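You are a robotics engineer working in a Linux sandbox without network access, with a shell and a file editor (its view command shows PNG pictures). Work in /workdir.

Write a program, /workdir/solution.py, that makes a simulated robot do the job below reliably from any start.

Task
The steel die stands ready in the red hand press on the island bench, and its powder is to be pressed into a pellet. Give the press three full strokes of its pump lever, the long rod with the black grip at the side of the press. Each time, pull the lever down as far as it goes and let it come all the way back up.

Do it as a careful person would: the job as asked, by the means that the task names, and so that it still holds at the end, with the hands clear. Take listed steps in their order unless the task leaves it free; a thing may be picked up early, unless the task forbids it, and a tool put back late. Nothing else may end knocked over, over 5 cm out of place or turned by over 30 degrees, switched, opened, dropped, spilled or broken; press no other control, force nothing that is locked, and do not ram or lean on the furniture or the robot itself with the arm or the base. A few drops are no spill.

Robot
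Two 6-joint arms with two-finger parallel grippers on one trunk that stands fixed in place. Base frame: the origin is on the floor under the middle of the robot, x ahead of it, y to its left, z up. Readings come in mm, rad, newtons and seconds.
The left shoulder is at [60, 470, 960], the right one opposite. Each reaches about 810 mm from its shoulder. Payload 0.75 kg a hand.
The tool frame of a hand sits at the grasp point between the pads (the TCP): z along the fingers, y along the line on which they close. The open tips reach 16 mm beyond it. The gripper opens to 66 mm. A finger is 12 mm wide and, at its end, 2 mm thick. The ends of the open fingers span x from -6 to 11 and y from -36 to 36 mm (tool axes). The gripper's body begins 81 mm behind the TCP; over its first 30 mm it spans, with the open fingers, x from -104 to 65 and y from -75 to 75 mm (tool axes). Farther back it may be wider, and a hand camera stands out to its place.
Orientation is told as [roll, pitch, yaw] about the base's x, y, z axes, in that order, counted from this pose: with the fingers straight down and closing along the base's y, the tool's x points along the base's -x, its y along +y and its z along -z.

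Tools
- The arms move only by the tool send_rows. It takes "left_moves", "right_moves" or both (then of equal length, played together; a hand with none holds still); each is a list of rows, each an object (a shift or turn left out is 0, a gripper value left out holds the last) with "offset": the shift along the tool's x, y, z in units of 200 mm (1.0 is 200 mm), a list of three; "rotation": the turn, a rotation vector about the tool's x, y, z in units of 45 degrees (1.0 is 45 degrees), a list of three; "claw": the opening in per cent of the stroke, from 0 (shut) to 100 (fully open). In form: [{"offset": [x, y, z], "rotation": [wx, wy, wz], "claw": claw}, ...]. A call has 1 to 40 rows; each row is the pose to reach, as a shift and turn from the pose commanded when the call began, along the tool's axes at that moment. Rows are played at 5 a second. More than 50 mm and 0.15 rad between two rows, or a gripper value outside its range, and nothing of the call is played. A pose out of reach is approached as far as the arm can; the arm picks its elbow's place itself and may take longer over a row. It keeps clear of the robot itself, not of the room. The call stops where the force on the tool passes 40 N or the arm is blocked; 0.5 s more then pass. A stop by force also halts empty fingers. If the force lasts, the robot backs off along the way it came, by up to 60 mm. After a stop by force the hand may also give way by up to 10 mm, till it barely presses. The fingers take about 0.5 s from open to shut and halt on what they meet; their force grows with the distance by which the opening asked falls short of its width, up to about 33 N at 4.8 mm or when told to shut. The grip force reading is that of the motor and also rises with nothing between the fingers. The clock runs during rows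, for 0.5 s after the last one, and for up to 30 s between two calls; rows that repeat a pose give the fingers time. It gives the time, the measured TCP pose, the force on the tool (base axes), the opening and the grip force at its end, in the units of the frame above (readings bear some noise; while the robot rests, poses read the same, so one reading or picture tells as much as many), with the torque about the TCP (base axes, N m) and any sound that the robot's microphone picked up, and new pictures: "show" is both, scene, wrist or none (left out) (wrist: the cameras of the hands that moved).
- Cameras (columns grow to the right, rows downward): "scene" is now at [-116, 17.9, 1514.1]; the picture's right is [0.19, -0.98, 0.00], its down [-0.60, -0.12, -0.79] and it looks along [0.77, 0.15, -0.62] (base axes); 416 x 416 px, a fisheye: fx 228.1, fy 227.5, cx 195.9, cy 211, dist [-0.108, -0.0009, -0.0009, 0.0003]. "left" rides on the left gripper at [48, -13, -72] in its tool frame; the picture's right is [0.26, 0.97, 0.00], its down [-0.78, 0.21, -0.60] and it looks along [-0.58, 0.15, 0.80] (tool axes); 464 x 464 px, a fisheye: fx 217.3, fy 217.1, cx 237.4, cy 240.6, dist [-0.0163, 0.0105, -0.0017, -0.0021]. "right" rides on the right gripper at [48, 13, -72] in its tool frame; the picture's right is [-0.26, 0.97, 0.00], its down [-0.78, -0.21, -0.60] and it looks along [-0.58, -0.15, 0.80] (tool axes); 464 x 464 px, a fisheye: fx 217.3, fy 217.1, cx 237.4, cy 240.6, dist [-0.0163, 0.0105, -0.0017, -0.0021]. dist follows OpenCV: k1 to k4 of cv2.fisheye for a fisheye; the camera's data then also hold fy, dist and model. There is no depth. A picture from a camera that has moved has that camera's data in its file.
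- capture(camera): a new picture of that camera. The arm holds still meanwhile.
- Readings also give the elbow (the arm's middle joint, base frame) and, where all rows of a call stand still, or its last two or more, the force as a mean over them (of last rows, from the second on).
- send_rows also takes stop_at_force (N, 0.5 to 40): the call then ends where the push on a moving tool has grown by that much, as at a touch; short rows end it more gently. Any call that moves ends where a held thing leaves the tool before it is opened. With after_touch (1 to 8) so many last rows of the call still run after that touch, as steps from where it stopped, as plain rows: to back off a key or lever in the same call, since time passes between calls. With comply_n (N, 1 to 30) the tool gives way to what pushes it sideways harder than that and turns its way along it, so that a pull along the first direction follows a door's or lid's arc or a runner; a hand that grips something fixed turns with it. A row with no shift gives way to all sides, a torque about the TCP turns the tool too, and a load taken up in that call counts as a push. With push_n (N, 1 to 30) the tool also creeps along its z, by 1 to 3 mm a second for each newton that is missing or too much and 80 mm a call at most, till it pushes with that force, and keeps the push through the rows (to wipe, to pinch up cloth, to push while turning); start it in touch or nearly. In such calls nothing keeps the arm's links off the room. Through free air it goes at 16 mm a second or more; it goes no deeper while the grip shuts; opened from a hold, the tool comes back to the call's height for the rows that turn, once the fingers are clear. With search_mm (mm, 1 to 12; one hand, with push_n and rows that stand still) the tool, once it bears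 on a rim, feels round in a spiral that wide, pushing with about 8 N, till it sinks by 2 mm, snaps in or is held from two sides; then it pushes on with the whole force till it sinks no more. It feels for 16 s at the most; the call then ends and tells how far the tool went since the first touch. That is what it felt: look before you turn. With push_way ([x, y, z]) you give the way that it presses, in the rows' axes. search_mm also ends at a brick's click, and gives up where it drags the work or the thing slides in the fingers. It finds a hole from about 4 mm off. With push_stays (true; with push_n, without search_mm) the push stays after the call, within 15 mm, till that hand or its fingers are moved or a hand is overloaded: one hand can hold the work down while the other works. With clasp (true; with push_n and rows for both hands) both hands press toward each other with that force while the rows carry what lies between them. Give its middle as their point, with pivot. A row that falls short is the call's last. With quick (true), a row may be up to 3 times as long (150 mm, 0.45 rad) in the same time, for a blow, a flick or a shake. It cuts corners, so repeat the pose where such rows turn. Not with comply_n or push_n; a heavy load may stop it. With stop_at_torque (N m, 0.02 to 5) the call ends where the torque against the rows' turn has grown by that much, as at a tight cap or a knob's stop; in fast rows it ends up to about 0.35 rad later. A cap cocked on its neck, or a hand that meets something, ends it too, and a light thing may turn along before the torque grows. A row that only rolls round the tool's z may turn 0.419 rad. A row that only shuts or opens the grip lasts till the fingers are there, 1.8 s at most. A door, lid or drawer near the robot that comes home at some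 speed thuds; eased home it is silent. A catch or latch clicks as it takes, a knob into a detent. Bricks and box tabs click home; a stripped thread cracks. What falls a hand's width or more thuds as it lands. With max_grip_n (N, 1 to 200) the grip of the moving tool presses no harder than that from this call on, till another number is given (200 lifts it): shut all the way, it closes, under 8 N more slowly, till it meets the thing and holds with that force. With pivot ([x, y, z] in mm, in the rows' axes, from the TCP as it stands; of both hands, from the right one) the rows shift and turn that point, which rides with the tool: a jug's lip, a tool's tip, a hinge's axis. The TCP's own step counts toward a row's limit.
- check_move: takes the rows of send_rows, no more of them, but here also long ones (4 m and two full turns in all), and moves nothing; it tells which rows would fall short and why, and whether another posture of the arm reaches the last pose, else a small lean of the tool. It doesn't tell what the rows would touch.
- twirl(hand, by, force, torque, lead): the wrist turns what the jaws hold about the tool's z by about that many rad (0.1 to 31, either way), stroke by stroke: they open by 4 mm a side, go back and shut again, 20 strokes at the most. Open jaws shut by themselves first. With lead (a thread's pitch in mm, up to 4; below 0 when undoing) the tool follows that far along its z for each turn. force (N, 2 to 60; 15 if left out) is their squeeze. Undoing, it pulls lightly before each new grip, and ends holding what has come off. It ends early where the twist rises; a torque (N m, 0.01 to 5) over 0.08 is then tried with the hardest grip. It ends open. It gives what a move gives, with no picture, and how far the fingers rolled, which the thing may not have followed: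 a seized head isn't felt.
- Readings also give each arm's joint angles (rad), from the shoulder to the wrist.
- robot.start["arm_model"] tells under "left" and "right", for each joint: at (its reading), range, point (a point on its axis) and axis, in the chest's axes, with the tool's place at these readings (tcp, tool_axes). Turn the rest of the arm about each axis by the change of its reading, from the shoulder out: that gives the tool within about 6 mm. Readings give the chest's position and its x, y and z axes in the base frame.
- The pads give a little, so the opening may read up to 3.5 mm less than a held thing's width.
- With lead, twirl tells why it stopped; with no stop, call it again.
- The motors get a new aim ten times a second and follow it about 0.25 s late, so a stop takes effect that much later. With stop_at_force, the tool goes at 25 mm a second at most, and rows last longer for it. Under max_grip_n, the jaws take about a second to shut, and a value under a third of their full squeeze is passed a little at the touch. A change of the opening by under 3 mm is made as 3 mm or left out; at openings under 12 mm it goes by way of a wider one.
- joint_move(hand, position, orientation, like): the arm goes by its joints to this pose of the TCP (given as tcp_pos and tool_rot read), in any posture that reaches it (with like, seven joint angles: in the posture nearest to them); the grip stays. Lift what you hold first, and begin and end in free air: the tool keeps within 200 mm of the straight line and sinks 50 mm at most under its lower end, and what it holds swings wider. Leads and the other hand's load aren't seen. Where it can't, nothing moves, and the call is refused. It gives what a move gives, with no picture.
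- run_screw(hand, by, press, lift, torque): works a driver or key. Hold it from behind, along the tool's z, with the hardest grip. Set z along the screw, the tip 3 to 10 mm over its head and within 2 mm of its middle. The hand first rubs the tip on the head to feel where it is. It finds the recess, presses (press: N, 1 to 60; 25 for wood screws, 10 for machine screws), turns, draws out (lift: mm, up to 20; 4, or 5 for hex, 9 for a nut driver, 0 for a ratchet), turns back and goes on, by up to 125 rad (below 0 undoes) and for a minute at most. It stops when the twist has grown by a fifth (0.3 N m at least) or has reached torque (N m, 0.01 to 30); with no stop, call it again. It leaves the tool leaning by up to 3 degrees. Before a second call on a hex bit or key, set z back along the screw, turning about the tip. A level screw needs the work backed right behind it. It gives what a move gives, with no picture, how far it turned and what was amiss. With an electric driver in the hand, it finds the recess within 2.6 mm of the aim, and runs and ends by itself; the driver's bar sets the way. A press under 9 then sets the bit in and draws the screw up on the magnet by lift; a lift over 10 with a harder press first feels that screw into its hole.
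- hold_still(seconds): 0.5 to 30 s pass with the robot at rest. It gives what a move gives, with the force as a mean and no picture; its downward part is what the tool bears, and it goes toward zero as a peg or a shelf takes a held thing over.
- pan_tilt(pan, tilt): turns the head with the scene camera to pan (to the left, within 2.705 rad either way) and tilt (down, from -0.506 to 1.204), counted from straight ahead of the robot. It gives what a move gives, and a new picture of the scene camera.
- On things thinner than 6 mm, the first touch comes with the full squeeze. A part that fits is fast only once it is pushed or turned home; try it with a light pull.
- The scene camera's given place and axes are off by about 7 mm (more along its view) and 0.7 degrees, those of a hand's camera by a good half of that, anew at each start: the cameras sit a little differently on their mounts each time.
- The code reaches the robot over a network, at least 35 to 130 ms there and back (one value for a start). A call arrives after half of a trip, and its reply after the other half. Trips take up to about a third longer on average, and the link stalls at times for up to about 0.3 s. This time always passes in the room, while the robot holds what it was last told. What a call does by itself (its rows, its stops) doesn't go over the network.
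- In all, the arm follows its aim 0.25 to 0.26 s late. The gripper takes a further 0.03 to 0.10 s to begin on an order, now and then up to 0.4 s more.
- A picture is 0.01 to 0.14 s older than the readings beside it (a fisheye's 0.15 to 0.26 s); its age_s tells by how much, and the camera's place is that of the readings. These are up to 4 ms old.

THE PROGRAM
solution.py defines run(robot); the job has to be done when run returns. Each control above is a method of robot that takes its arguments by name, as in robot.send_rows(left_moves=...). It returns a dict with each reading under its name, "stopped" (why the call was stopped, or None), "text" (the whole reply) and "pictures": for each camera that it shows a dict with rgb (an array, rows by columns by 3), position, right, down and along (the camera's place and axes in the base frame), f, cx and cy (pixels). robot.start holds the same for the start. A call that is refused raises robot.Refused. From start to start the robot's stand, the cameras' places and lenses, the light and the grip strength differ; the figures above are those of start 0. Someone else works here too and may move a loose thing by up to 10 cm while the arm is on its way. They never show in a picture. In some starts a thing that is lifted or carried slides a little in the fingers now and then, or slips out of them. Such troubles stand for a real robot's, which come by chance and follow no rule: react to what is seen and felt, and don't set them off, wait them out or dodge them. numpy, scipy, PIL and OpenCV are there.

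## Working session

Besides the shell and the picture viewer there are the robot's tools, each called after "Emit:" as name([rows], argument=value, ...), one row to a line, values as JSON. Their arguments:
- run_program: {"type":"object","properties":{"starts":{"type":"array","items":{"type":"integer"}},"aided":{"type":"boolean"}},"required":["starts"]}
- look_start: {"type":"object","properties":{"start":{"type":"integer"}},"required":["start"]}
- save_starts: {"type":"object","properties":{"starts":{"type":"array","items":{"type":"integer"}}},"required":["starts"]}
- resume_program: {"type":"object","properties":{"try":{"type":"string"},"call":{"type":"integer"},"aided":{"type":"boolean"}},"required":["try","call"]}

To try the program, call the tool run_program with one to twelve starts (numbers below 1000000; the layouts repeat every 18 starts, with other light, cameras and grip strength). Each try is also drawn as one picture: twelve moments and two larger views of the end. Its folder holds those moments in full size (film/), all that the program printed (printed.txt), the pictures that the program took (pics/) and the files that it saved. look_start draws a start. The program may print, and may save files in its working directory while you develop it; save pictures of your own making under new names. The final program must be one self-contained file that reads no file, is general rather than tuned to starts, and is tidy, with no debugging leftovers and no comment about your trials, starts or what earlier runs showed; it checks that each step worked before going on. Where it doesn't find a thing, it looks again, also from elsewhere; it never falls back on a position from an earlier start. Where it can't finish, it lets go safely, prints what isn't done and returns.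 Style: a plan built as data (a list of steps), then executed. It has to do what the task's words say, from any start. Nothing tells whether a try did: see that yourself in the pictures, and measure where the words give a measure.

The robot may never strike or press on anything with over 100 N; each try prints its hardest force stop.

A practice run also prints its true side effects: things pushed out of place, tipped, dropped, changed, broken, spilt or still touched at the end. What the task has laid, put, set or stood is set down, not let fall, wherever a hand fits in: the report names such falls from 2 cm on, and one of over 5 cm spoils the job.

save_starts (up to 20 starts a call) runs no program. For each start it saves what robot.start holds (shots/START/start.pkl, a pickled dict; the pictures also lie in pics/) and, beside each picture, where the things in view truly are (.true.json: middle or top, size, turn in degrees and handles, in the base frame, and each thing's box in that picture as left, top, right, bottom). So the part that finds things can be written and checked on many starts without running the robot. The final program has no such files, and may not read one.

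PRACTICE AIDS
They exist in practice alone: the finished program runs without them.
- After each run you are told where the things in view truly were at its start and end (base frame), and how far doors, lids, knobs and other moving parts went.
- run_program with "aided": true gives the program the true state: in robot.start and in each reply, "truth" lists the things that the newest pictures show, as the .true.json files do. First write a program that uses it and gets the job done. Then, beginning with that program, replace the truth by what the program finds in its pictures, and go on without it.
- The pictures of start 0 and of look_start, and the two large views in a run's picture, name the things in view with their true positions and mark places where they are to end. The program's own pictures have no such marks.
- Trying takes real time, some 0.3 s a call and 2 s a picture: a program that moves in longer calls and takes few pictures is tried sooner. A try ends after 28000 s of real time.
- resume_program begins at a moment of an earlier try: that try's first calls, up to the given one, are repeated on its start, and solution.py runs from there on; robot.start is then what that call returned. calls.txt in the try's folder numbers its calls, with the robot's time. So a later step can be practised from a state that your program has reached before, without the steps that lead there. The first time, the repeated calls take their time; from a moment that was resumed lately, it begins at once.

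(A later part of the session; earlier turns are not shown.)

```bash
cd /workdir && cat dev/main.py
```

```text
"""Give the pump lever of the red hand press three full strokes.

The head camera finds the press and the hand camera finds the lever's grip. The hand
takes the grip from the side, with one finger on top of it, and swings the lever along
its arc until it feels the end stop, down and up. Lengths are in mm, forces in N.
"""
import itertools
from collections import namedtuple

import cv2
import numpy as np
from scipy.ndimage import gaussian_filter, map_coordinates
from scipy.optimize import least_squares
from scipy.spatial import ConvexHull
from scipy.spatial.transform import Rotation

STROKES = 3
UP = np.array([0.0, 0.0, 1.0])

# The press's shape, from the lever's hinge: x to its back, y to its left, z up.
RED_BOXES = [((-196, -17, -118), (34, 252, -37)), ((-115, 29, 174), (-39, 250, 216))]
RAISED_LEVER = np.array([-0.727, 0.0, 0.687])
GRIP_REACH, GRIP_LENGTH, GRIP_RADIUS = 296.0, 90.0, 11.0
SHORTEST_STROKE, LONGEST_STROKE = 25.0, 38.0  # degrees, as the arm reads them

# Where to look from: (pan, tilt) of the head, and shifts of the hand along its own axes.
HEAD_VIEWS = [(0.0, 0.5), (0.5, 0.6), (-0.5, 0.6), (1.2, 0.5), (-1.2, 0.5)]
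HAND_VIEWS = [(0, 0, 0), (0, 0, -40), (0, 35, -20), (0, -35, -20), (-35, 0, -20), (35, 0, -20)]

# How to take the grip: (heading, rise) of the fingers in degrees, best first.
APPROACHES = list(itertools.product((58, 50, 66, 42), (3, 10, -6)))
STAND_OFF, GATE_OFF = 150.0, 110.0  # from the grip along the fingers; from there away from the press
HOLD_OUT, HOLD_DEPTH = 12.0, 12.0  # beyond the grip's middle; behind the TCP
HOLD_TOLERANCE = np.array([10.0, 9.0, 7.0])

# How to swing the lever.
FINE_STEP, COARSE_STEP, STEP_PER_ROW = 0.8, 3.0, 1.0  # degrees
STOP_PUSH, MOST_PUSH = 11.0, 35.0  # on top of what moving it takes; in all
RAISED_TOLERANCE = 3.0  # degrees

TOOL_DOWN = np.diag([-1.0, 1.0, -1.0])
JOINT_STIFFNESS = np.array([250.0, 250.0, np.inf, 250.0, 100.0, 100.0, 100.0]) * 1000  # N mm / rad
SIDE_POSTURE = np.array([0.7, 0.2, 0.0, 1.3, -1.4, -0.5, 0.7])
ELBOW, WRIST_BEND = 3, 5

Pose = namedtuple("Pose", "place axes")
Fit = namedtuple("Fit", "place axes share")


class Trouble(Exception):
    """A step did not work."""


class Slipped(Trouble):
    """The grip is no longer between the fingers."""


# ---------------------------------------------------------------- geometry

def unit(vectors):
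    vectors = np.asarray(vectors, float)
    return vectors / np.linalg.norm(vectors, axis=-1, keepdims=True)


def turn(vector):
    return Rotation.from_rotvec(vector).as_matrix()


def turn_between(axes, to_axes):
    return Rotation.from_matrix(to_axes @ axes.T).as_rotvec()


def swung(pose, hinge, vector):
    return Pose(hinge + turn(vector) @ (pose.place - hinge), turn(vector) @ pose.axes)


def frame(z, toward_x):
    """Axes with the given z, and x as near to `toward_x` as it can be."""
    y = unit(np.cross(z, toward_x))
    return np.c_[np.cross(y, z), y, z]


# ---------------------------------------------------------------- seeing

def camera_axes(picture):
    return np.array([picture["right"], picture["down"], picture["along"]], float)


def lens(picture, angle):
    return 1 + sum(k * angle ** (2 * i + 2) for i, k in enumerate(picture["dist"]))


def project(picture, points):
    seen = (np.atleast_2d(points) - picture["position"]) @ camera_axes(picture).T
    side = np.maximum(np.hypot(seen[:, 0], seen[:, 1]), 1e-9)
    angle = np.arctan2(side, seen[:, 2])
    flat = seen[:, :2] * (angle * lens(picture, angle) / side)[:, None]
    return flat * [picture["f"], picture["fy"]] + [picture["cx"], picture["cy"]]


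def sight(picture, pixel):
    flat = (np.asarray(pixel, float) - [picture["cx"], picture["cy"]]) / [picture["f"], picture["fy"]]
    angle = side = max(np.hypot(*flat), 1e-9)
    for _ in range(20):
        angle = min(side / lens(picture, angle), 1.7)
    return unit(np.r_[flat * np.sin(angle) / side, np.cos(angle)] @ camera_axes(picture))


def redness(picture):
    rgb = gaussian_filter(picture["rgb"].astype(float), (0.6, 0.6, 0))
    total = rgb.sum(2)
    lit = rgb[total >= np.percentile(total, 60)] + 1
    cast = np.median(lit / lit.mean(1, keepdims=True), axis=0)
    red, green, blue = np.moveaxis(rgb / cast, 2, 0)
    return (red - green - np.abs(green - blue)) / (total + 30)


def darkness(picture):
    return -gaussian_filter(picture["rgb"].astype(float).mean(2), 0.6)


def outline(picture, solids, pose, gap=2.0):
    """Points along the outlines of convex solids, their pixels and outward normals."""
    parts = []
    for solid in solids:
        corners = pose.place + solid @ pose.axes.T
        rays = unit(corners - picture["position"])
        rays = rays @ frame(unit(rays.mean(0)), picture["right"])
        hull = ConvexHull(rays[:, :2] / rays[:, 2:]).vertices
        ring = corners[np.r_[hull, hull[0]]]
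        run = np.r_[0, np.cumsum(np.linalg.norm(np.diff(project(picture, ring), axis=0), axis=1))]
        at = np.arange(0, run[-1] - 0.1, gap)
        points, beside = (np.column_stack([np.interp(at + d, run, axis) for axis in ring.T]) for d in (0, 0.1))
        pixels = project(picture, points)
        normals = unit(project(picture, beside) - pixels) @ [[0, -1], [1, 0]]
        normals *= np.sign(((pixels - pixels.mean(0)) * normals).sum(1))[:, None]
        parts.append((points, pixels, normals))
    return [np.vstack(part) for part in zip(*parts)]


def best_shift(field, pixels, normals, span, contrast):
    """The shift in the picture that gives an outline the most contrast, and its score."""
    padded = np.pad(field, span, mode="edge")
    last = np.array(field.shape[::-1]) - 1

    def around(pixel):
        x, y = np.clip(np.rint(pixel), 0, last).astype(int)
        return padded[y:y + 2 * span + 1, x:x + 2 * span + 1]

    score = sum(np.clip((around(p - 3 * n) - around(p + 3 * n)) / contrast, -1, 1) for p, n in zip(pixels, normals))
    row, column = np.unravel_index(np.argmax(score), score.shape)
    return np.array([column, row]) - span, score[row, column] / len(pixels)


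def nearest_edges(field, pixels, normals, span, contrast):
    """How far along each normal the field drops, and whether it clearly does."""
    steps = np.arange(-span - 1, span + 1.01, 0.25)
    lines = pixels[:, None] + steps[None, :, None] * normals[:, None]
    values = map_coordinates(field, [lines[..., 1], lines[..., 0]], order=1, mode="nearest")
    drop, steps = values[:, :-8] - values[:, 8:], steps[4:-4]
    peak = np.argmax(drop * np.exp(-0.5 * (steps / span) ** 2), axis=1)
    height = drop[np.arange(len(peak)), peak]
    weight = np.maximum(drop - 0.6 * height[:, None], 0) * (np.abs(steps - steps[peak][:, None]) <= 1.5)
    return (weight * steps).sum(1) / np.maximum(weight.sum(1), 1e-9), height > contrast / 4


def fit_shape(picture, field, contrast, solids, guesses, span, leeway):
    """Fit solids that stand out in `field`; the fit's share is how much of their outline shows.

    Each guess may shift by `span` pixels; the best one may then turn by about `leeway` rad.
    """
    trials = [(guess, *best_shift(field, *outline(picture, solids, guess, 4.0)[1:], span, contrast))
              for guess in guesses]
    guess, shift, _ = max(trials, key=lambda trial: trial[2])
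    way = sight(picture, project(picture, guess.place)[0] + shift)
    pose = Pose(picture["position"] + way * np.linalg.norm(guess.place - picture["position"]), guess.axes)
    for reach in (7, 5, 4, 3, 2, 2):
        points, pixels, normals = outline(picture, solids, pose)
        offsets, found = nearest_edges(field, pixels, normals, reach, contrast)
        if found.sum() < 12:
            return Fit(*pose, 0.0)

        def misfit(change):
            moved = pose.place + change[:3] + (points - pose.place) @ turn(change[3:]).T
            gaps = (((project(picture, moved) - pixels) * normals).sum(1) - offsets)[found]
            return np.r_[np.sign(gaps) * np.sqrt(np.log1p((3 * gaps / reach) ** 2)),
                         turn_between(guess.axes, turn(change[3:]) @ pose.axes) / leeway,
                         change[:3] / 50]

        change = least_squares(misfit, np.zeros(6), x_scale=[1, 1, 1, 0.01, 0.01, 0.01], max_nfev=15).x
        pose = Pose(pose.place + change[:3], turn(change[3:]) @ pose.axes)
    offsets, found = nearest_edges(field, *outline(picture, solids, pose)[1:], 2, contrast)
    return Fit(*pose, float(np.mean(found & (np.abs(offsets) < 1.2))))


def find_press(picture):
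    """The press's pose, placed at the lever's hinge, or None."""
    field = redness(picture)
    solids = [np.array(list(itertools.product(*zip(*box))), float) for box in RED_BOXES]
    _, _, stats, middles = cv2.connectedComponentsWithStats((field > 0.08).astype(np.uint8))
    blobs = sorted(zip(stats[1:, cv2.CC_STAT_AREA], middles[1:]), key=lambda blob: -blob[0])
    fits = []
    for middle in [middle for area, middle in blobs[:3] if area > 200]:
        way = sight(picture, middle)
        guesses = [Pose(picture["position"] + way * distance - axes @ solids[0].mean(0), axes)
                   for distance in np.geomspace(650, 1350, 12)
                   for axes in (turn(yaw * UP) for yaw in np.radians([-30, -15, 0, 15, 30]))]
        fits.append(fit_shape(picture, field, 0.12, solids, guesses, 12, np.array([0.003, 0.003, 0.3])))
    best = max(fits, key=lambda fit: fit.share, default=None)
    return Pose(best.place, best.axes) if best and best.share > 0.62 else None


def find_grip(picture, expected, doubt):
    """The pose of the black grip (z along the lever) within about `doubt` of `expected`, or None."""
    angles = np.linspace(0, 2 * np.pi, 48, endpoint=False)
    rim = GRIP_RADIUS * np.c_[np.cos(angles), np.sin(angles), np.zeros(48)]
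    solid = np.vstack([rim + UP * GRIP_LENGTH / 2, rim - UP * GRIP_LENGTH / 2])
    distance = np.linalg.norm(expected.place - picture["position"])
    way = (expected.place - picture["position"]) / distance
    guesses = [Pose(expected.place + way * deeper, turn(way * roll) @ expected.axes)
               for deeper in np.linspace(-1, 1, 7) * min(doubt, distance / 3) for roll in (-0.12, 0, 0.12)]
    span = int(picture["f"] * np.arctan(doubt / distance))
    fit = fit_shape(picture, darkness(picture), 40.0, [solid], guesses, span, 0.08)
    near = np.linalg.norm(fit.place - expected.place) < 1.6 * doubt
    aligned = fit.axes[:, 2] @ expected.axes[:, 2] > np.cos(np.radians(18))
    return Pose(fit.place, fit.axes) if fit.share > 0.7 and near and aligned else None


# ---------------------------------------------------------------- moving

class Hand:
    """One arm: its latest readings, its kinematics and its moves."""

    def __init__(self, robot, side):
        self.robot, self.side, self.reply = robot, side, robot.start
        self.model = {name: np.array(value) for name, value in robot.start["arm_model"][side].items()}
        self.chest = Pose(np.array(robot.start["chest position"]), np.array(robot.start["chest axes"]).T)
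        self.rest = self.pose, self.read("joint angles")

    def read(self, name):
        return np.array(self.reply[f"{self.side}_{name}"], float)

    @property
    def pose(self):
        return Pose(self.read("tcp_pos"), Rotation.from_euler("xyz", self.read("tool_rot")).as_matrix() @ TOOL_DOWN)

    @property
    def holds_grip(self):
        return abs(self.read("grip_width") - 2 * GRIP_RADIUS) < 6

    def forward(self, joints):
        """The tool's pose at these joint angles, and its Jacobian (shift over turn)."""
        origin, axes = self.chest
        points, ways = [], []
        for point, axis, angle in zip(self.model["point"], self.model["axis"], joints - self.model["at"]):
            points.append(origin + axes @ point)
            ways.append(axes @ axis)
            axes = axes @ turn(axis * angle)
            origin = points[-1] - axes @ point
        pose = Pose(origin + axes @ self.model["tcp"], axes @ self.model["tool_axes"].T)
        return pose, np.c_[np.cross(ways, pose.place - np.array(points)), ways].T

    def solve(self, goal, joints):
        """Joint angles near `joints` that reach `goal`, or None."""
        weights = np.repeat([1.0, 200.0], 3)
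        for _ in range(60):
            pose, jacobian = self.forward(joints)
            error = weights * np.r_[goal.place - pose.place, turn_between(pose.axes, goal.axes)]
            if np.linalg.norm(error) < 1:
                return joints
            jacobian = weights[:, None] * jacobian
            step = jacobian.T @ np.linalg.solve(jacobian @ jacobian.T + 100 * np.eye(6), error)
            joints = np.clip(joints + step * min(1, 0.4 / np.abs(step).max()), *self.model["range"].T)
        return None

    def can_follow(self, poses):
        """Whether the poses lie in reach with a bent elbow and a bent wrist."""
        joints = SIDE_POSTURE
        for pose in poses:
            joints = self.solve(pose, joints)
            if joints is None or joints[ELBOW] < 0.75 or abs(joints[WRIST_BEND]) < 0.25:
                return False
        return True

    def yielding(self, force):
        """About how far the soft joints give under this force on the tool."""
        jacobian = self.forward(self.read("joint angles"))[1][:3]
        return jacobian @ (jacobian.T @ force / JOINT_STIFFNESS)

    def follow(self, poses, **extra):
        """Shift and turn the command as these poses differ from the measured one."""
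        place, axes = self.pose
        rows = [{"offset": (axes.T @ (pose.place - place) / 200).tolist(),
                 "rotation": (axes.T @ turn_between(axes, pose.axes) / (np.pi / 4)).tolist(), **extra}
                for pose in poses]
        self.reply = self.robot.send_rows(**{f"{self.side}_moves": rows})

    def go(self, goal):
        place, axes = self.pose
        shift, spin = goal.place - place, turn_between(axes, goal.axes)
        count = int(max(np.linalg.norm(shift) / 20, np.linalg.norm(spin) / 0.08)) + 1
        self.follow([Pose(place + shift * part, turn(spin * part) @ axes) for part in np.arange(1, count + 1) / count])

    def travel(self, goal, joints):
        angles = Rotation.from_matrix(goal.axes @ TOOL_DOWN).as_euler("xyz")
        self.reply = self.robot.joint_move(hand=self.side, position=goal.place.tolist(),
                                           orientation=angles.tolist(), like=joints.tolist())

    def set_fingers(self, opening):
        self.follow([self.pose] * 3, claw=opening)

    def look(self):
        return self.robot.capture(camera=self.side)["pictures"][self.side]


def backed(pose, distance):
    return Pose(pose.place - distance * pose.axes[:, 2], pose.axes)


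def holding_pose(grip, way):
    """The tool's pose on the grip with the fingers along `way` and the camera toward the hinge."""
    along = grip.axes[:, 2]
    return Pose(grip.place + HOLD_OUT * along + HOLD_DEPTH * way, frame(way, -along))


# ---------------------------------------------------------------- the job

class Job:
    """What is known about the press, and the steps of the plan."""

    def __init__(self, robot):
        self.robot = robot
        self.hand = None
        self.press = None  # its pose, from the head camera
        self.way = None  # the direction of the fingers
        self.post = self.gate = None  # where the hand looks at the grip; where it turns, clear of the press
        self.grip = None  # its pose, as the hand camera last saw it
        self.raised = None  # the same, seen from between the fingers before the first stroke
        self.hinge = self.spoke = None  # of the held lever, in the arm's readings
        self.at_lever = False
        self.strokes = 0

    @property
    def down_axis(self):
        return -self.press.axes[:, 1]

    @property
    def lever(self):
        return self.press.axes @ RAISED_LEVER

    def locate_press(self):
        self.press = find_press(self.robot.start["pictures"]["scene"])
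        for pan, tilt in HEAD_VIEWS:
            if self.press is None:
                self.press = find_press(self.robot.pan_tilt(pan=pan, tilt=tilt)["pictures"]["scene"])
        if self.press is None:
            raise Trouble("the red press is not to be seen")
        self.grip = Pose(self.press.place + GRIP_REACH * self.lever, frame(self.lever, UP))

    def choose_hand(self):
        for (side, sense), (heading, rise) in itertools.product((("left", -1), ("right", 1)), APPROACHES):
            hand = Hand(self.robot, side)
            way = self.press.axes @ Rotation.from_euler("yz", [-rise, sense * heading], degrees=True).apply([1, 0, 0])
            hold = holding_pose(self.grip, way)
            arc = [swung(hold, self.press.place, self.down_axis * angle) for angle in np.radians(range(0, 36, 4))]
            post = backed(hold, STAND_OFF)
            gate = Pose(post.place - GATE_OFF * self.press.axes[:, 0], post.axes)
            if hand.can_follow([gate, post] + arc):
                self.hand, self.way, self.post, self.gate = hand, way, post, gate
                return
        raise Trouble("no hand reaches the lever's whole stroke")

    def turn_hand_to_lever(self):
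        self.hand.travel(self.gate, self.hand.solve(self.gate, SIDE_POSTURE))
        if np.linalg.norm(self.hand.pose.place - self.gate.place) > 40:
            raise Trouble("the hand did not get before the press")

    def face_grip(self):
        """Bring the open hand before the grip and find the grip with its camera."""
        for shift in HAND_VIEWS:
            self.hand.go(Pose(self.post.place + self.post.axes @ shift, self.post.axes))
            if self.see_grip(60):
                return
        raise Trouble("the lever's black grip is not to be seen")

    def see_grip(self, doubt):
        grip = find_grip(self.hand.look(), self.grip, doubt)
        self.grip = grip or self.grip
        return grip is not None

    def take_grip(self):
        """Close in by sight until the grip lies between the fingers, and shut them."""
        for _ in range(10):
            hold = holding_pose(self.grip, self.way)
            miss = hold.axes.T @ (hold.place - self.hand.pose.place)
            if np.all(np.abs(miss) < HOLD_TOLERANCE):
                break
            lined_up = np.hypot(miss[0], miss[1]) < 18
            self.at_lever = True
            self.hand.go(backed(hold, 80 if miss[2] > 110 else 45 if miss[2] > 65 or not lined_up else 0))
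            if not (self.see_grip(25) or self.see_grip(40)):
                raise Slipped("lost sight of the grip")
        else:
            raise Slipped("the fingers did not get round the grip")
        self.raised = self.raised or self.grip
        offset = self.hand.pose.place - self.grip.place
        self.hand.set_fingers(0)
        if not self.hand.holds_grip:
            raise Slipped("the fingers did not shut on the grip")
        self.spoke = GRIP_REACH * self.lever + offset
        self.hinge = self.hand.pose.place - self.spoke

    def angle(self):
        """Degrees by which the held lever is down."""
        axis, spoke = self.down_axis, self.hand.pose.place - self.hinge
        return np.degrees(np.arctan2(np.cross(self.spoke, spoke) @ axis,
                                     self.spoke @ spoke - (self.spoke @ axis) * (spoke @ axis)))

    def downward(self):
        return unit(np.cross(self.down_axis, self.hand.pose.place - self.hinge))

    def swing(self, degrees):
        """Move along the lever's arc, giving way to any force across it."""
        force, pose = self.hand.read("force"), self.hand.pose
        give = 0.7 * self.hand.yielding(force - (force @ self.downward()) * self.downward())
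        give *= 6 / max(np.linalg.norm(give), 6)
        count = int(np.ceil(abs(degrees) / STEP_PER_ROW))
        self.hand.follow([swung(Pose(pose.place + give * min(1, 2 * part), pose.axes), self.hinge,
                                self.down_axis * np.radians(degrees * part))
                          for part in np.arange(1, count + 1) / count])
        if not self.hand.holds_grip:
            raise Slipped("the grip slipped out of the fingers")

    def drive_to_stop(self, sense, earliest, latest):
        """Swing down (sense 1) or up (-1) until a harder push moves the lever no farther."""
        earliest, latest = sense * earliest, sense * latest
        farthest, moving_pushes, refusals, step = sense * self.angle(), [], 0, FINE_STEP
        for _ in range(90):
            self.swing(sense * step)
            push = -sense * self.hand.read("force") @ self.downward()
            gained = sense * self.angle() - farthest > 0.35 * step
            farthest = max(farthest, sense * self.angle())
            enough = min(np.median(moving_pushes[-3:]) + STOP_PUSH, MOST_PUSH) if moving_pushes else MOST_PUSH
            if self.hand.reply["stopped"]:
                refusals = 1 if gained else refusals + 1
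            elif gained:
                moving_pushes.append(push)
                refusals = 0
            if farthest >= earliest and not gained and (push > enough or refusals >= 2):
                return
            if refusals >= 4 or farthest > latest:
                break
            easy = gained and not refusals and np.linalg.norm(self.hand.read("force")) < 30
            step = np.clip(earliest - farthest, FINE_STEP, COARSE_STEP) if easy else FINE_STEP
        raise Trouble(f"the lever's end stop was not felt; it is {self.angle():.0f} degrees down")

    def pull_down(self):
        self.drive_to_stop(1, SHORTEST_STROKE, LONGEST_STROKE)

    def ease_up(self):
        self.drive_to_stop(-1, RAISED_TOLERANCE, -3 * RAISED_TOLERANCE)

    def let_go(self):
        self.hand.set_fingers(100)
        if self.hand.read("grip_width") < 55:
            raise Trouble("the fingers did not open")

    def check_raised(self):
        if not (self.see_grip(25) or self.see_grip(40)):
            raise Slipped("lost sight of the grip")
        sunk = (self.grip.place - self.raised.place) @ np.cross(self.down_axis, self.lever)
        if np.degrees(sunk / GRIP_REACH) > RAISED_TOLERANCE:
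            raise Trouble("the lever did not come all the way up")
        self.strokes += 1

    def withdraw(self):
        self.hand.go(backed(self.hand.pose, STAND_OFF))
        self.at_lever = False

    def go_to_rest(self):
        self.hand.go(self.gate)
        self.hand.travel(*self.hand.rest)


def run(robot):
    job = Job(robot)
    plan = [Job.locate_press, Job.choose_hand, Job.turn_hand_to_lever, Job.face_grip]
    plan += [Job.take_grip, Job.pull_down, Job.ease_up, Job.let_go, Job.check_raised] * STROKES
    plan += [Job.withdraw, Job.go_to_rest]
    try:
        for step in plan:
            step(job)
    except Trouble as e:
        print("TROUBLE", step.__name__, e)
```

```bash
cd /workdir && cat dev/spy.py && cat dev/t_off.py && ls runs && ls dev
```

```text
# ======== development logging only ========
np.set_printoptions(precision=1,suppress=True,linewidth=220)
_run=run
def _lever(r):
    for x in r.get('truth') or []:
        if 'pump' in x['name']: return x['now']
_swing=Job.swing
_log=[]
def _sw(self,d):
    a0=self.angle()
    try: _swing(self,d)
    finally:
        h=self.hand;F=h.read('force');t=self.downward()
        print(f"  d {d:4.1f} ang {self.angle():5.1f} adv {self.angle()-a0:5.2f} true {_lever(h.reply)} Ft {-F@t:5.1f} Fp {np.linalg.norm(F-(F@t)*t):4.1f} w {h.read('grip_width')} T {h.read('torque')}",('STOP '+h.reply['stopped'][:80]) if h.reply['stopped'] else '')
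        _log.append((d,self.angle(),_lever(h.reply),-F@t,np.linalg.norm(F),bool(h.reply['stopped'])))
Job.swing=_sw
_fs=fit_shape
def fit_shape(*a):
    f=_fs(*a); _shares.append(f.share); print('   fit',f.place,f.axes[:,2]*100,round(f.share,2)); return f
_shares=[];_air=[];_sum=[]
_see=Job.see_grip
def _sg(self,d):
    ok=_see(self,d); h=self.hand; p=h.pose; hold=holding_pose(self.grip,self.way)
    _air.append(np.linalg.norm(h.read('force')))
    print('  see',ok,'miss',hold.axes.T@(hold.place-p.place),'F %.0f'%_air[-1],'q',np.round(h.read('joint angles'),2).tolist(),'true',_lever(h.reply),h.reply['stopped'] or ''); return ok
Job.see_grip=_sg
_dts=Job.drive_to_stop
def _d(self,s,*a):
    _log.clear(); print('drive',s); _dts(self,s,*a)
    if s>0:
        mid=[l[3] for l in _log if 20<l[1]<25.5]
        _sum.append('dn ang %.1f true %s lvl %.0f end %.0f maxF %.0f stops %d'%(max(l[1] for l in _log),max(l[2] or 0 for l in _log),np.median(mid),_log[-1][3],max(l[4] for l in _log),sum(l[5] for l in _log)))
    else: _sum[-1]+=' | up ang %.1f true %s end %.0f maxF %.0f stops %d'%(_log[-1][1],_log[-1][2],_log[-1][3],max(l[4] for l in _log),sum(l[5] for l in _log))
Job.drive_to_stop=_d
def run(robot):
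    _run(robot)
    print('\n'*1+'SUM '+'\nSUM '.join(_sum)); print('SUM air max %.0f'%max(_air or [0]),'shares',np.round(np.array(_shares)*100).astype(int).tolist())
import sys,pickle,json,time,glob,os; sys.path.insert(0,'dev')
import main as M, numpy as np
np.set_printoptions(precision=2,suppress=True,linewidth=200)
class Rb: pass
for s in (0,1,2):
    r=Rb(); r.start=pickle.load(open(f'shots/{s}/start.pkl','rb')); j=M.Job(r); t=time.time()
    j.locate_press(); j.choose_hand(); post=j.gate; q=j.hand.solve(post,M.SIDE_POSTURE)
    print(s,j.press.place,j.hand.side,j.way,post.place,q,time.time()-t)
    q0=j.hand.rest[1]
    print(np.array([j.hand.forward(q0+(q-q0)*k)[0].place for k in np.linspace(0,1,7)]).round().tolist())
002_start1
003_start0
004_start0
005_start0
006_start0
006_start2
007_start2
007_start3
arm.py
cal1.py
cal2.py
cam.py
fit.py
grid0.png
grid1.png
head.py
kin.py
main.py
ov.png
ov.py
ov2.py
runs
search.py
sheet.png
sheet.py
shots
spy.py
stiff.py
t_off.py
t_press.py
vision.py
zoom.png
```

```bash
cd /workdir && cat runs/007_start2/printed.txt | cut -c1-200 | head -120; ls runs/007_start2 runs/007_start2/pics runs/007_start2/film
```

```text
   fit [ 783.3   19.1 1050. ] [ -0.1  -0.3 100. ] 0.83
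   fit [1138.9  122.4 1161.4] [  0.1  -0.  100. ] 0.29
   fit [ 566.1   45.9 1239.4] [-71.5   5.   69.8] 0.99
  see True miss [ 25.6   2.3 133. ] F 17 q [0.47, -0.02, 0.0, 1.64, -1.38, -0.56, 0.66] true -0.0 
   fit [ 567.    46.3 1237.6] [-70.3   2.3  71.1] 1.0
  see True miss [ 2.5 -0.5 80.9] F 19 q [0.5, 0.16, 0.0, 1.45, -1.4, -0.53, 0.72] true -0.0 
   fit [ 567.3   44.  1235.7] [-70.5   3.2  70.9] 1.0
  see True miss [ 0.9 -2.1 44.9] F 21 q [0.54, 0.28, 0.0, 1.28, -1.5, -0.48, 0.84] true -0.0 
   fit [ 568.    42.1 1233.1] [-69.6   1.8  71.9] 1.0
  see True miss [ 1.4 -1.9  1.8] F 23 q [0.59, 0.44, 0.0, 1.03, -1.66, -0.43, 1.02] true -0.0 
drive 1
  d  0.8 ang  -0.0 adv -0.04 true -0.0 Ft  16.7 Fp 11.6 w 21.4 T [ 0.   0.1 -0.3] 
  d  0.8 ang   0.6 adv  0.62 true 0.7 Ft  17.5 Fp 11.7 w 21.4 T [-0.1 -0.1 -0.2] 
  d  3.0 ang   3.5 adv  2.93 true 4.0 Ft  16.6 Fp 11.9 w 21.4 T [-0.1 -0.1  0.5] 
  d  3.0 ang   6.3 adv  2.83 true 7.2 Ft  15.3 Fp  8.0 w 21.3 T [0.2 0.1 0.4] 
  d  3.0 ang   9.2 adv  2.85 true 10.5 Ft  16.8 Fp  5.0 w 21.1 T [ 0.3 -0.   0.3] 
  d  3.0 ang  12.5 adv  3.28 true 14.1 Ft  17.3 Fp  4.4 w 21.0 T [0.4 0.  0.4] 
  d  3.0 ang  15.9 adv  3.38 true 17.7 Ft  15.2 Fp  4.1 w 20.8 T [ 0.2 -0.2  0.4] 
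  d  3.0 ang  18.9 adv  3.03 true 20.9 Ft  16.8 Fp  2.0 w 20.8 T [ 0.5 -0.1  0.2] 
  d  3.0 ang  22.0 adv  3.11 true 24.2 Ft  16.2 Fp  5.0 w 20.6 T [ 0.4 -0.1  0.3] 
  d  3.0 ang  25.0 adv  3.02 true 27.3 Ft  17.1 Fp  3.2 w 20.6 T [0.5 0.  0.1] 
  d  0.8 ang  25.8 adv  0.80 true 28.1 Ft  16.0 Fp  2.3 w 20.6 T [0.4 0.1 0.4] 
  d  0.8 ang  26.5 adv  0.66 true 28.8 Ft  16.0 Fp  1.6 w 20.6 T [0.4 0.  0.3] 
  d  0.8 ang  27.5 adv  1.03 true 29.9 Ft  17.1 Fp  4.1 w 20.6 T [ 0.3 -0.1  0.3] 
  d  0.8 ang  27.7 adv  0.15 true 30.0 Ft  23.1 Fp  6.8 w 20.6 T [ 0.6  0.1 -0.1] 
  d  0.8 ang  27.7 adv  0.04 true 30.0 Ft  27.7 Fp 11.8 w 20.6 T [ 0.4  0.1 -0.2] 
drive -1
  d -0.8 ang  27.7 adv  0.03 true 30.0 Ft  23.1 Fp  3.6 w 20.6 T [-0.1 -0.4 -0.4] 
  d -0.8 ang  27.7 adv -0.02 true 30.0 Ft  16.1 Fp  7.9 w 20.6 T [-0.3 -0.7 -0.1] 
  d -0.8 ang  27.6 adv -0.08 true 30.0 Ft  11.3 Fp  9.3 w 20.6 T [-0.6 -0.6  0.2] 
  d -0.8 ang  27.3 adv -0.29 true 29.7 Ft   4.4 Fp 17.0 w 20.6 T [-0.5 -0.7  0.2] 
  d -3.0 ang  24.3 adv -3.00 true 26.6 Ft   1.5 Fp 16.7 w 20.8 T [-0.5 -0.6  0.3] 
  d -3.0 ang  20.8 adv -3.50 true 23.0 Ft   0.8 Fp 15.3 w 20.6 T [-0.5 -0.5  0.2] 
  d -3.0 ang  17.6 adv -3.20 true 19.7 Ft  -0.9 Fp 16.1 w 20.6 T [-0.3 -0.3  0.2] 
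  d -3.0 ang  14.3 adv -3.34 true 16.2 Ft  -3.3 Fp 14.7 w 20.6 T [-0.2 -0.2 -0.1] 
  d -3.0 ang  11.0 adv -3.25 true 12.6 Ft  -3.9 Fp 11.1 w 20.6 T [-0.3 -0.2 -0.2] 
  d -3.0 ang   8.0 adv -3.04 true 9.2 Ft  -7.5 Fp 14.1 w 20.6 T [-0.2  0.  -0.5] 
  d -3.0 ang   4.9 adv -3.13 true 5.7 Ft  -9.5 Fp 14.9 w 20.5 T [-0.1  0.1 -0.4] 
  d -1.9 ang   3.0 adv -1.82 true 3.6 Ft  -9.6 Fp 12.9 w 20.5 T [-0.2  0.1 -0.5] 
  d -0.8 ang   2.1 adv -0.93 true 2.4 Ft  -9.4 Fp 11.3 w 20.5 T [-0.3  0.1 -0.3] 
  d -0.8 ang   1.2 adv -0.91 true 1.4 Ft -12.4 Fp 10.0 w 20.5 T [-0.5  0.1  0.4] 
  d -0.8 ang   0.5 adv -0.69 true 0.5 Ft -15.3 Fp  8.3 w 20.5 T [-0.3  0.1  0.1] 
  d -0.8 ang   0.0 adv -0.49 true -0.0 Ft -26.2 Fp 14.8 w 20.6 T [-0.4 -0.1  0.3] 
  d -0.8 ang  -0.0 adv -0.04 true -0.0 Ft  12.5 Fp  4.0 w 20.6 T [ 0.4  0.2 -0.4] STOP stopped in row 1 (left hand): the force on the tool passed its limit at 40 N (th
  d -0.8 ang  -0.0 adv  0.03 true -0.0 Ft -20.6 Fp 21.9 w 20.6 T [-0.1 -0.1  0.2] 
  d -0.8 ang  -0.0 adv -0.00 true -0.0 Ft  12.6 Fp  3.0 w 20.6 T [ 0.3  0.2 -0.3] STOP stopped in row 1 (left hand): the force on the tool passed its limit at 40 N (th
   fit [ 566.5   42.1 1232.5] [-69.3   2.1  72.1] 1.0
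  see True miss [-0.5  2.  -6.2] F 12 q [0.59, 0.48, 0.0, 0.93, -1.95, -0.48, 1.32] true -0.0 
drive 1
  d  0.8 ang   0.3 adv  0.34 true 0.4 Ft  21.6 Fp 16.1 w 20.3 T [-0.  -0.1 -0.1] 
  d  3.0 ang   3.3 adv  2.96 true 3.8 Ft  17.1 Fp 12.7 w 20.3 T [ 0.1 -0.1 -0.3] 
  d  3.0 ang   6.1 adv  2.86 true 7.0 Ft  18.8 Fp 12.7 w 20.3 T [-0.1 -0.3 -0.1] 
  d  3.0 ang   9.2 adv  3.08 true 10.5 Ft  15.4 Fp  8.6 w 20.3 T [ 0.2 -0.2  0.7] 
  d  3.0 ang  11.9 adv  2.66 true 13.5 Ft  17.8 Fp  7.5 w 20.3 T [ 0.2 -0.2  0.6] 
  d  3.0 ang  15.3 adv  3.37 true 17.1 Ft  17.0 Fp  7.3 w 20.3 T [ 0.3 -0.3  0.5] 
  d  3.0 ang  18.4 adv  3.16 true 20.5 Ft  17.1 Fp  4.8 w 20.3 T [ 0.6 -0.1  0.2] 
  d  3.0 ang  21.5 adv  3.11 true 23.8 Ft  17.2 Fp  3.1 w 20.3 T [ 0.6 -0.2  0.2] 
  d  3.0 ang  24.6 adv  3.05 true 27.0 Ft  18.4 Fp  5.0 w 20.3 T [ 0.6 -0.2  0.1] 
  d  0.8 ang  25.3 adv  0.76 true 27.7 Ft  17.4 Fp  4.0 w 20.3 T [ 0.4 -0.3  0.7] 
  d  0.8 ang  26.4 adv  1.05 true 28.8 Ft  17.8 Fp  5.1 w 20.3 T [ 0.4 -0.3  0.2] 
  d  0.8 ang  27.2 adv  0.85 true 29.7 Ft  18.6 Fp  2.5 w 20.3 T [ 0.3 -0.3  0.7] 
  d  0.8 ang  27.6 adv  0.31 true 30.0 Ft  23.6 Fp  7.3 w 20.3 T [ 0.6 -0.1  0.1] 
  d  0.8 ang  27.5 adv -0.04 true 30.0 Ft  28.5 Fp 10.0 w 20.3 T [ 0.5  0.1 -0.1] 
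  d  0.8 ang  27.6 adv  0.04 true 30.0 Ft  34.2 Fp 14.0 w 20.2 T [ 0.5  0.1 -0.1] 
drive -1
  d -0.8 ang  27.6 adv  0.00 true 30.0 Ft  30.7 Fp  2.7 w 20.2 T [ 0.6 -0.1 -0.1] 
  d -0.8 ang  27.6 adv  0.01 true 30.0 Ft  19.9 Fp 11.6 w 20.2 T [-0.3 -0.8 -0.1] 
  d -0.8 ang  27.6 adv  0.03 true 30.0 Ft  12.8 Fp 12.8 w 20.2 T [-0.3 -0.7  0.3] 
  d -0.8 ang  27.6 adv -0.04 true 30.0 Ft   8.0 Fp 21.9 w 20.5 T [-0.2 -0.8  0.3] 
  d -0.8 ang  27.1 adv -0.48 true 29.5 Ft   3.4 Fp 22.4 w 20.6 T [-0.2 -0.9  0.3] 
  d -3.0 ang  23.6 adv -3.48 true 26.0 Ft   2.4 Fp 21.6 w 20.5 T [-0.1 -0.7 -0. ] 
  d -3.0 ang  19.9 adv -3.66 true 22.2 Ft   1.1 Fp 19.2 w 20.5 T [-0.2 -0.6  0.1] 
  d -3.0 ang  16.6 adv -3.33 true 18.6 Ft  -1.4 Fp 19.9 w 20.3 T [-0.1 -0.4  0.1] 
  d -3.0 ang  13.1 adv -3.52 true 14.8 Ft  -4.2 Fp 20.0 w 20.3 T [-0.1 -0.2 -0.3] 
  d -3.0 ang  10.2 adv -2.84 true 11.7 Ft  -6.8 Fp 16.9 w 20.3 T [-0.2 -0.2 -0.3] 
  d -3.0 ang   7.3 adv -2.97 true 8.4 Ft  -8.7 Fp 16.3 w 20.3 T [ 0.1  0.  -0.5] 
  d -3.0 ang   4.1 adv -3.20 true 4.7 Ft  -9.9 Fp 16.5 w 20.2 T [ 0.   0.1 -0.6] 
  d -1.1 ang   3.0 adv -1.10 true 3.5 Ft -10.9 Fp 14.3 w 20.2 T [-0.   0.1  0.2] 
  d -0.8 ang   1.9 adv -1.07 true 2.2 Ft -11.1 Fp 14.1 w 20.3 T [-0.3 -0.1  0.3] 
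  d -0.8 ang   1.2 adv -0.66 true 1.4 Ft -13.4 Fp 11.1 w 20.3 T [-0.3 -0.1  0.2] 
  d -0.8 ang   0.2 adv -1.06 true 0.2 Ft -16.3 Fp 10.5 w 20.3 T [-0.4 -0.1  0.2] 
  d -0.8 ang   0.0 adv -0.16 true -0.0 Ft -30.5 Fp 20.6 w 20.3 T [-0.3 -0.2  0.4] 
   fit [ 566.2   41.8 1232.4] [-69.5   2.2  71.9] 0.93
  see True miss [-0.3 -0.2 -7.2] F 3 q [0.59, 0.49, 0.0, 0.89, -2.04, -0.5, 1.4] true -0.0 stopped in row 1 (left hand): the force on the tool passed its limit at 40 N (the readings are from after the
   fit [ 563.9   42.8 1228. ] [-71.2   2.4  70.2] 0.88
  see True miss [-4.3  1.3 -6.8] F 26 q [0.6, 0.46, 0.0, 1.03, -1.65, -0.42, 1.0] true 1.2 
drive 1
  d  0.8 ang   0.5 adv  0.49 true 2.0 Ft  18.5 Fp 14.8 w 20.5 T [ 0.1 -0.1 -0.3] 
  d  3.0 ang   3.5 adv  3.04 true 5.4 Ft  17.8 Fp 15.7 w 20.5 T [ 0.1 -0.2  0.8] 
  d  3.0 ang   6.7 adv  3.13 true 8.9 Ft  17.8 Fp 13.2 w 20.5 T [ 0.2 -0.2  0.8] 
  d  3.0 ang   9.5 adv  2.84 true 12.1 Ft  18.6 Fp 11.4 w 20.5 T [ 0.2 -0.2  0.5] 
  d  3.0 ang  12.6 adv  3.07 true 15.5 Ft  15.9 Fp  9.4 w 20.5 T [ 0.3 -0.2  0.6] 
  d  3.0 ang  15.9 adv  3.33 true 19.0 Ft  16.3 Fp  9.0 w 20.6 T [ 0.5 -0.2  0.4] 
  d  3.0 ang  19.0 adv  3.09 true 22.2 Ft  18.2 Fp 11.4 w 20.6 T [ 0.4 -0.3  0.2] 
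  d  3.0 ang  21.9 adv  2.87 true 25.3 Ft  18.4 Fp  6.7 w 20.6 T [ 0.6 -0.2  0.1] 
  d  3.0 ang  24.7 adv  2.83 true 28.2 Ft  18.9 Fp  6.7 w 20.6 T [ 0.3 -0.3  0.2] 
  d  0.8 ang  26.1 adv  1.41 true 29.6 Ft  19.6 Fp  6.3 w 20.6 T [ 0.5 -0.3  0.3] 
  d  0.8 ang  26.5 adv  0.40 true 30.0 Ft  22.5 Fp  5.5 w 20.5 T [ 0.5 -0.1  0. ] 
  d  0.8 ang  26.6 adv  0.06 true 30.0 Ft  28.5 Fp 12.1 w 20.5 T [ 0.4 -0.   0. ] 
  d  0.8 ang  26.4 adv -0.17 true 29.9 Ft   3.8 Fp  6.9 w 20.5 T [-0.1 -0.2 -0.3] STOP stopped in row 1 (left hand): the force on the tool passed its limit at 44 N (th
  d  0.8 ang  26.1 adv -0.29 true 29.5 Ft  12.6 Fp 12.7 w 20.5 T [ 0.2  0.3 -0.1] 
  d  0.8 ang  26.6 adv  0.55 true 30.0 Ft  13.1 Fp  4.3 w 20.6 T [ 0.4  0.4 -0.1] 
  d  0.8 ang  26.7 adv  0.05 true 30.0 Ft  17.1 Fp 12.7 w 20.6 T [ 0.3  0.5 -0.2] 
  d  0.8 ang  26.7 adv  0.05 true 30.0 Ft  19.8 Fp  6.2 w 20.8 T [ 0.5  0.7 -0.1] 
  d  0.8 ang  26.8 adv  0.05 true 30.0 Ft  26.0 Fp  9.7 w 21.1 T [ 0.3  0.9 -0.1] 
  d  0.8 ang  26.9 adv  0.12 true 30.0 Ft  30.7 Fp 11.0 w 21.6 T [ 0.2  0.9 -0.3] 
drive -1
  d -0.8 ang  27.0 adv  0.04 true 30.0 Ft  24.3 Fp  7.3 w 21.4 T [ 0.5  0.9 -0.1] 
  d -0.8 ang  27.0 adv  0.01 true 30.0 Ft  13.7 Fp  5.4 w 21.4 T [-0.8 -0.  -0.4] 
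  d -0.8 ang  26.9 adv -0.06 true 30.0 Ft   7.0 Fp 13.9 w 21.3 T [-0.6 -0.1 -0.3] 
  d -0.8 ang  26.5 adv -0.43 true 29.7 Ft   3.8 Fp 16.6 w 21.0 T [-0.8 -0.1 -0.3] 
  d -3.0 ang  23.5 adv -2.98 true 26.7 Ft   0.5 Fp 21.2 w 21.0 T [-0.6 -0.2 -0.4] 
  d -3.0 ang  19.9 adv -3.55 true 23.1 Ft  -2.3 Fp 19.2 w 21.0 T [-0.6  0.1 -0.5] 
  d -3.0 ang  16.5 adv -3.41 true 19.6 Ft  -4.5 Fp 16.4 w 21.0 T [-0.5  0.2 -0.6] 
  d -3.0 ang  13.2 adv -3.28 true 16.2 Ft  -3.2 Fp 11.8 w 21.0 T [-0.8  0.1 -0.3] 
  d -3.0 ang  10.0 adv -3.25 true 12.7 Ft  -5.8 Fp 15.1 w 21.0 T [-0.3  0.5 -0.4] 
  d -3.0 ang   6.8 adv -3.24 true 9.2 Ft  -6.3 Fp 11.3 w 21.0 T [-0.9  0.3 -0.5] 
  d -3.0 ang   3.9 adv -2.88 true 6.0 Ft  -9.3 Fp 15.7 w 21.1 T [-0.6  0.5 -0.7] 
  d -0.9 ang   2.9 adv -0.94 true 5.0 Ft  -8.1 Fp 11.8 w 21.1 T [-0.9  0.3 -0.6] 
  d -0.8 ang   2.2 adv -0.79 true 4.1 Ft  -9.2 Fp  9.2 w 21.1 T [-0.8  0.2 -0.5] 
runs/007_start2:
calls.txt
film
film.png
pics
printed.txt
solution.py

runs/007_start2/film:
00_0s.png
01_13s.png
02_30s.png
03_41s.png
04_52s.png
05_62s.png
06_78s.png
07_89s.png
08_100s.png
09_111s.png
10_131s.png
11_141s.png

runs/007_start2/pics:
000_left.json
000_left.png
000_right.json
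000_right.png
000_scene.json
000_scene.png
004_left.json
004_left.png
006_left.json
006_left.png
008_left.json
008_left.png
010_left.json
010_left.png
055_left.json
055_left.png
097_left.json
097_left.png
099_left.json
099_left.png
146_left.json
146_left.png
```

```bash
cd /workdir && cat runs/007_start3/printed.txt | cut -c1-300 | tail -20; cat runs/007_start3/calls.txt | cut -c1-400; python3 dev/t_off.py
```

```text
  File "solution.py", line 532, in run
    _run(robot)
    ~~~~^^^^^^^
  File "solution.py", line 492, in run
    step(job)
    ~~~~^^^^^
  File "solution.py", line 374, in turn_hand_to_lever
    self.hand.travel(self.gate, self.hand.solve(self.gate, SIDE_POSTURE))
    ~~~~~~~~~~~~~~~~^^^^^^^^^^^^^^^^^^^^^^^^^^^^^^^^^^^^^^^^^^^^^^^^^^^^^
  File "solution.py", line 306, in travel
    self.reply = self.robot.joint_move(hand=self.side, position=goal.place.tolist(),
                 ~~~~~~~~~~~~~~~~~~~~~^^^^^^^^^^^^^^^^^^^^^^^^^^^^^^^^^^^^^^^^^^^^^^
                                       orientation=angles.tolist(), like=joints.tolist())
                                       ^^^^^^^^^^^^^^^^^^^^^^^^^^^^^^^^^^^^^^^^^^^^^^^^^^
    return self._answer()
           ~~~~~~~~~~~~^^
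Refused: it found no way there; nothing moved
0 [ 688.74   70.89 1041.33] left [ 0.52 -0.85  0.05] [ 283.84  192.7  1246.89] [ 0.72 -0.67  0.    2.22 -1.46 -0.31  0.75] 0.5825140476226807
[[301.0, 470.0, 1158.0], [353.0, 483.0, 1156.0], [400.0, 475.0, 1181.0], [429.0, 432.0, 1221.0], [425.0, 357.0, 1257.0], [375.0, 267.0, 1269.0], [284.0, 193.0, 1247.0]]
1 [ 731.64   11.84 1036.  ] left [ 0.51 -0.86  0.05] [ 327.49  136.26 1241.47] [ 0.78 -0.42  0.    2.08 -1.07 -0.29  0.35] 0.5983541011810303
[[300.0, 470.0, 1158.0], [362.0, 467.0, 1149.0], [417.0, 442.0, 1162.0], [453.0, 389.0, 1189.0], [456.0, 309.0, 1219.0], [414.0, 217.0, 1240.0], [327.0, 137.0, 1242.0]]
2 [ 783.31   19.06 1050.01] left [ 0.52 -0.85  0.05] [ 376.8   137.41 1254.39] [ 0.66 -0.3   0.    1.94 -1.26 -0.38  0.53] 0.5964643955230713
[[300.0, 470.0, 1158.0], [371.0, 477.0, 1154.0], [436.0, 462.0, 1174.0], [481.0, 412.0, 1210.0], [493.0, 328.0, 1245.0], [458.0, 228.0, 1263.0], [377.0, 138.0, 1254.0]]cat: runs/007_start3/calls.txt: No such file or directory
```

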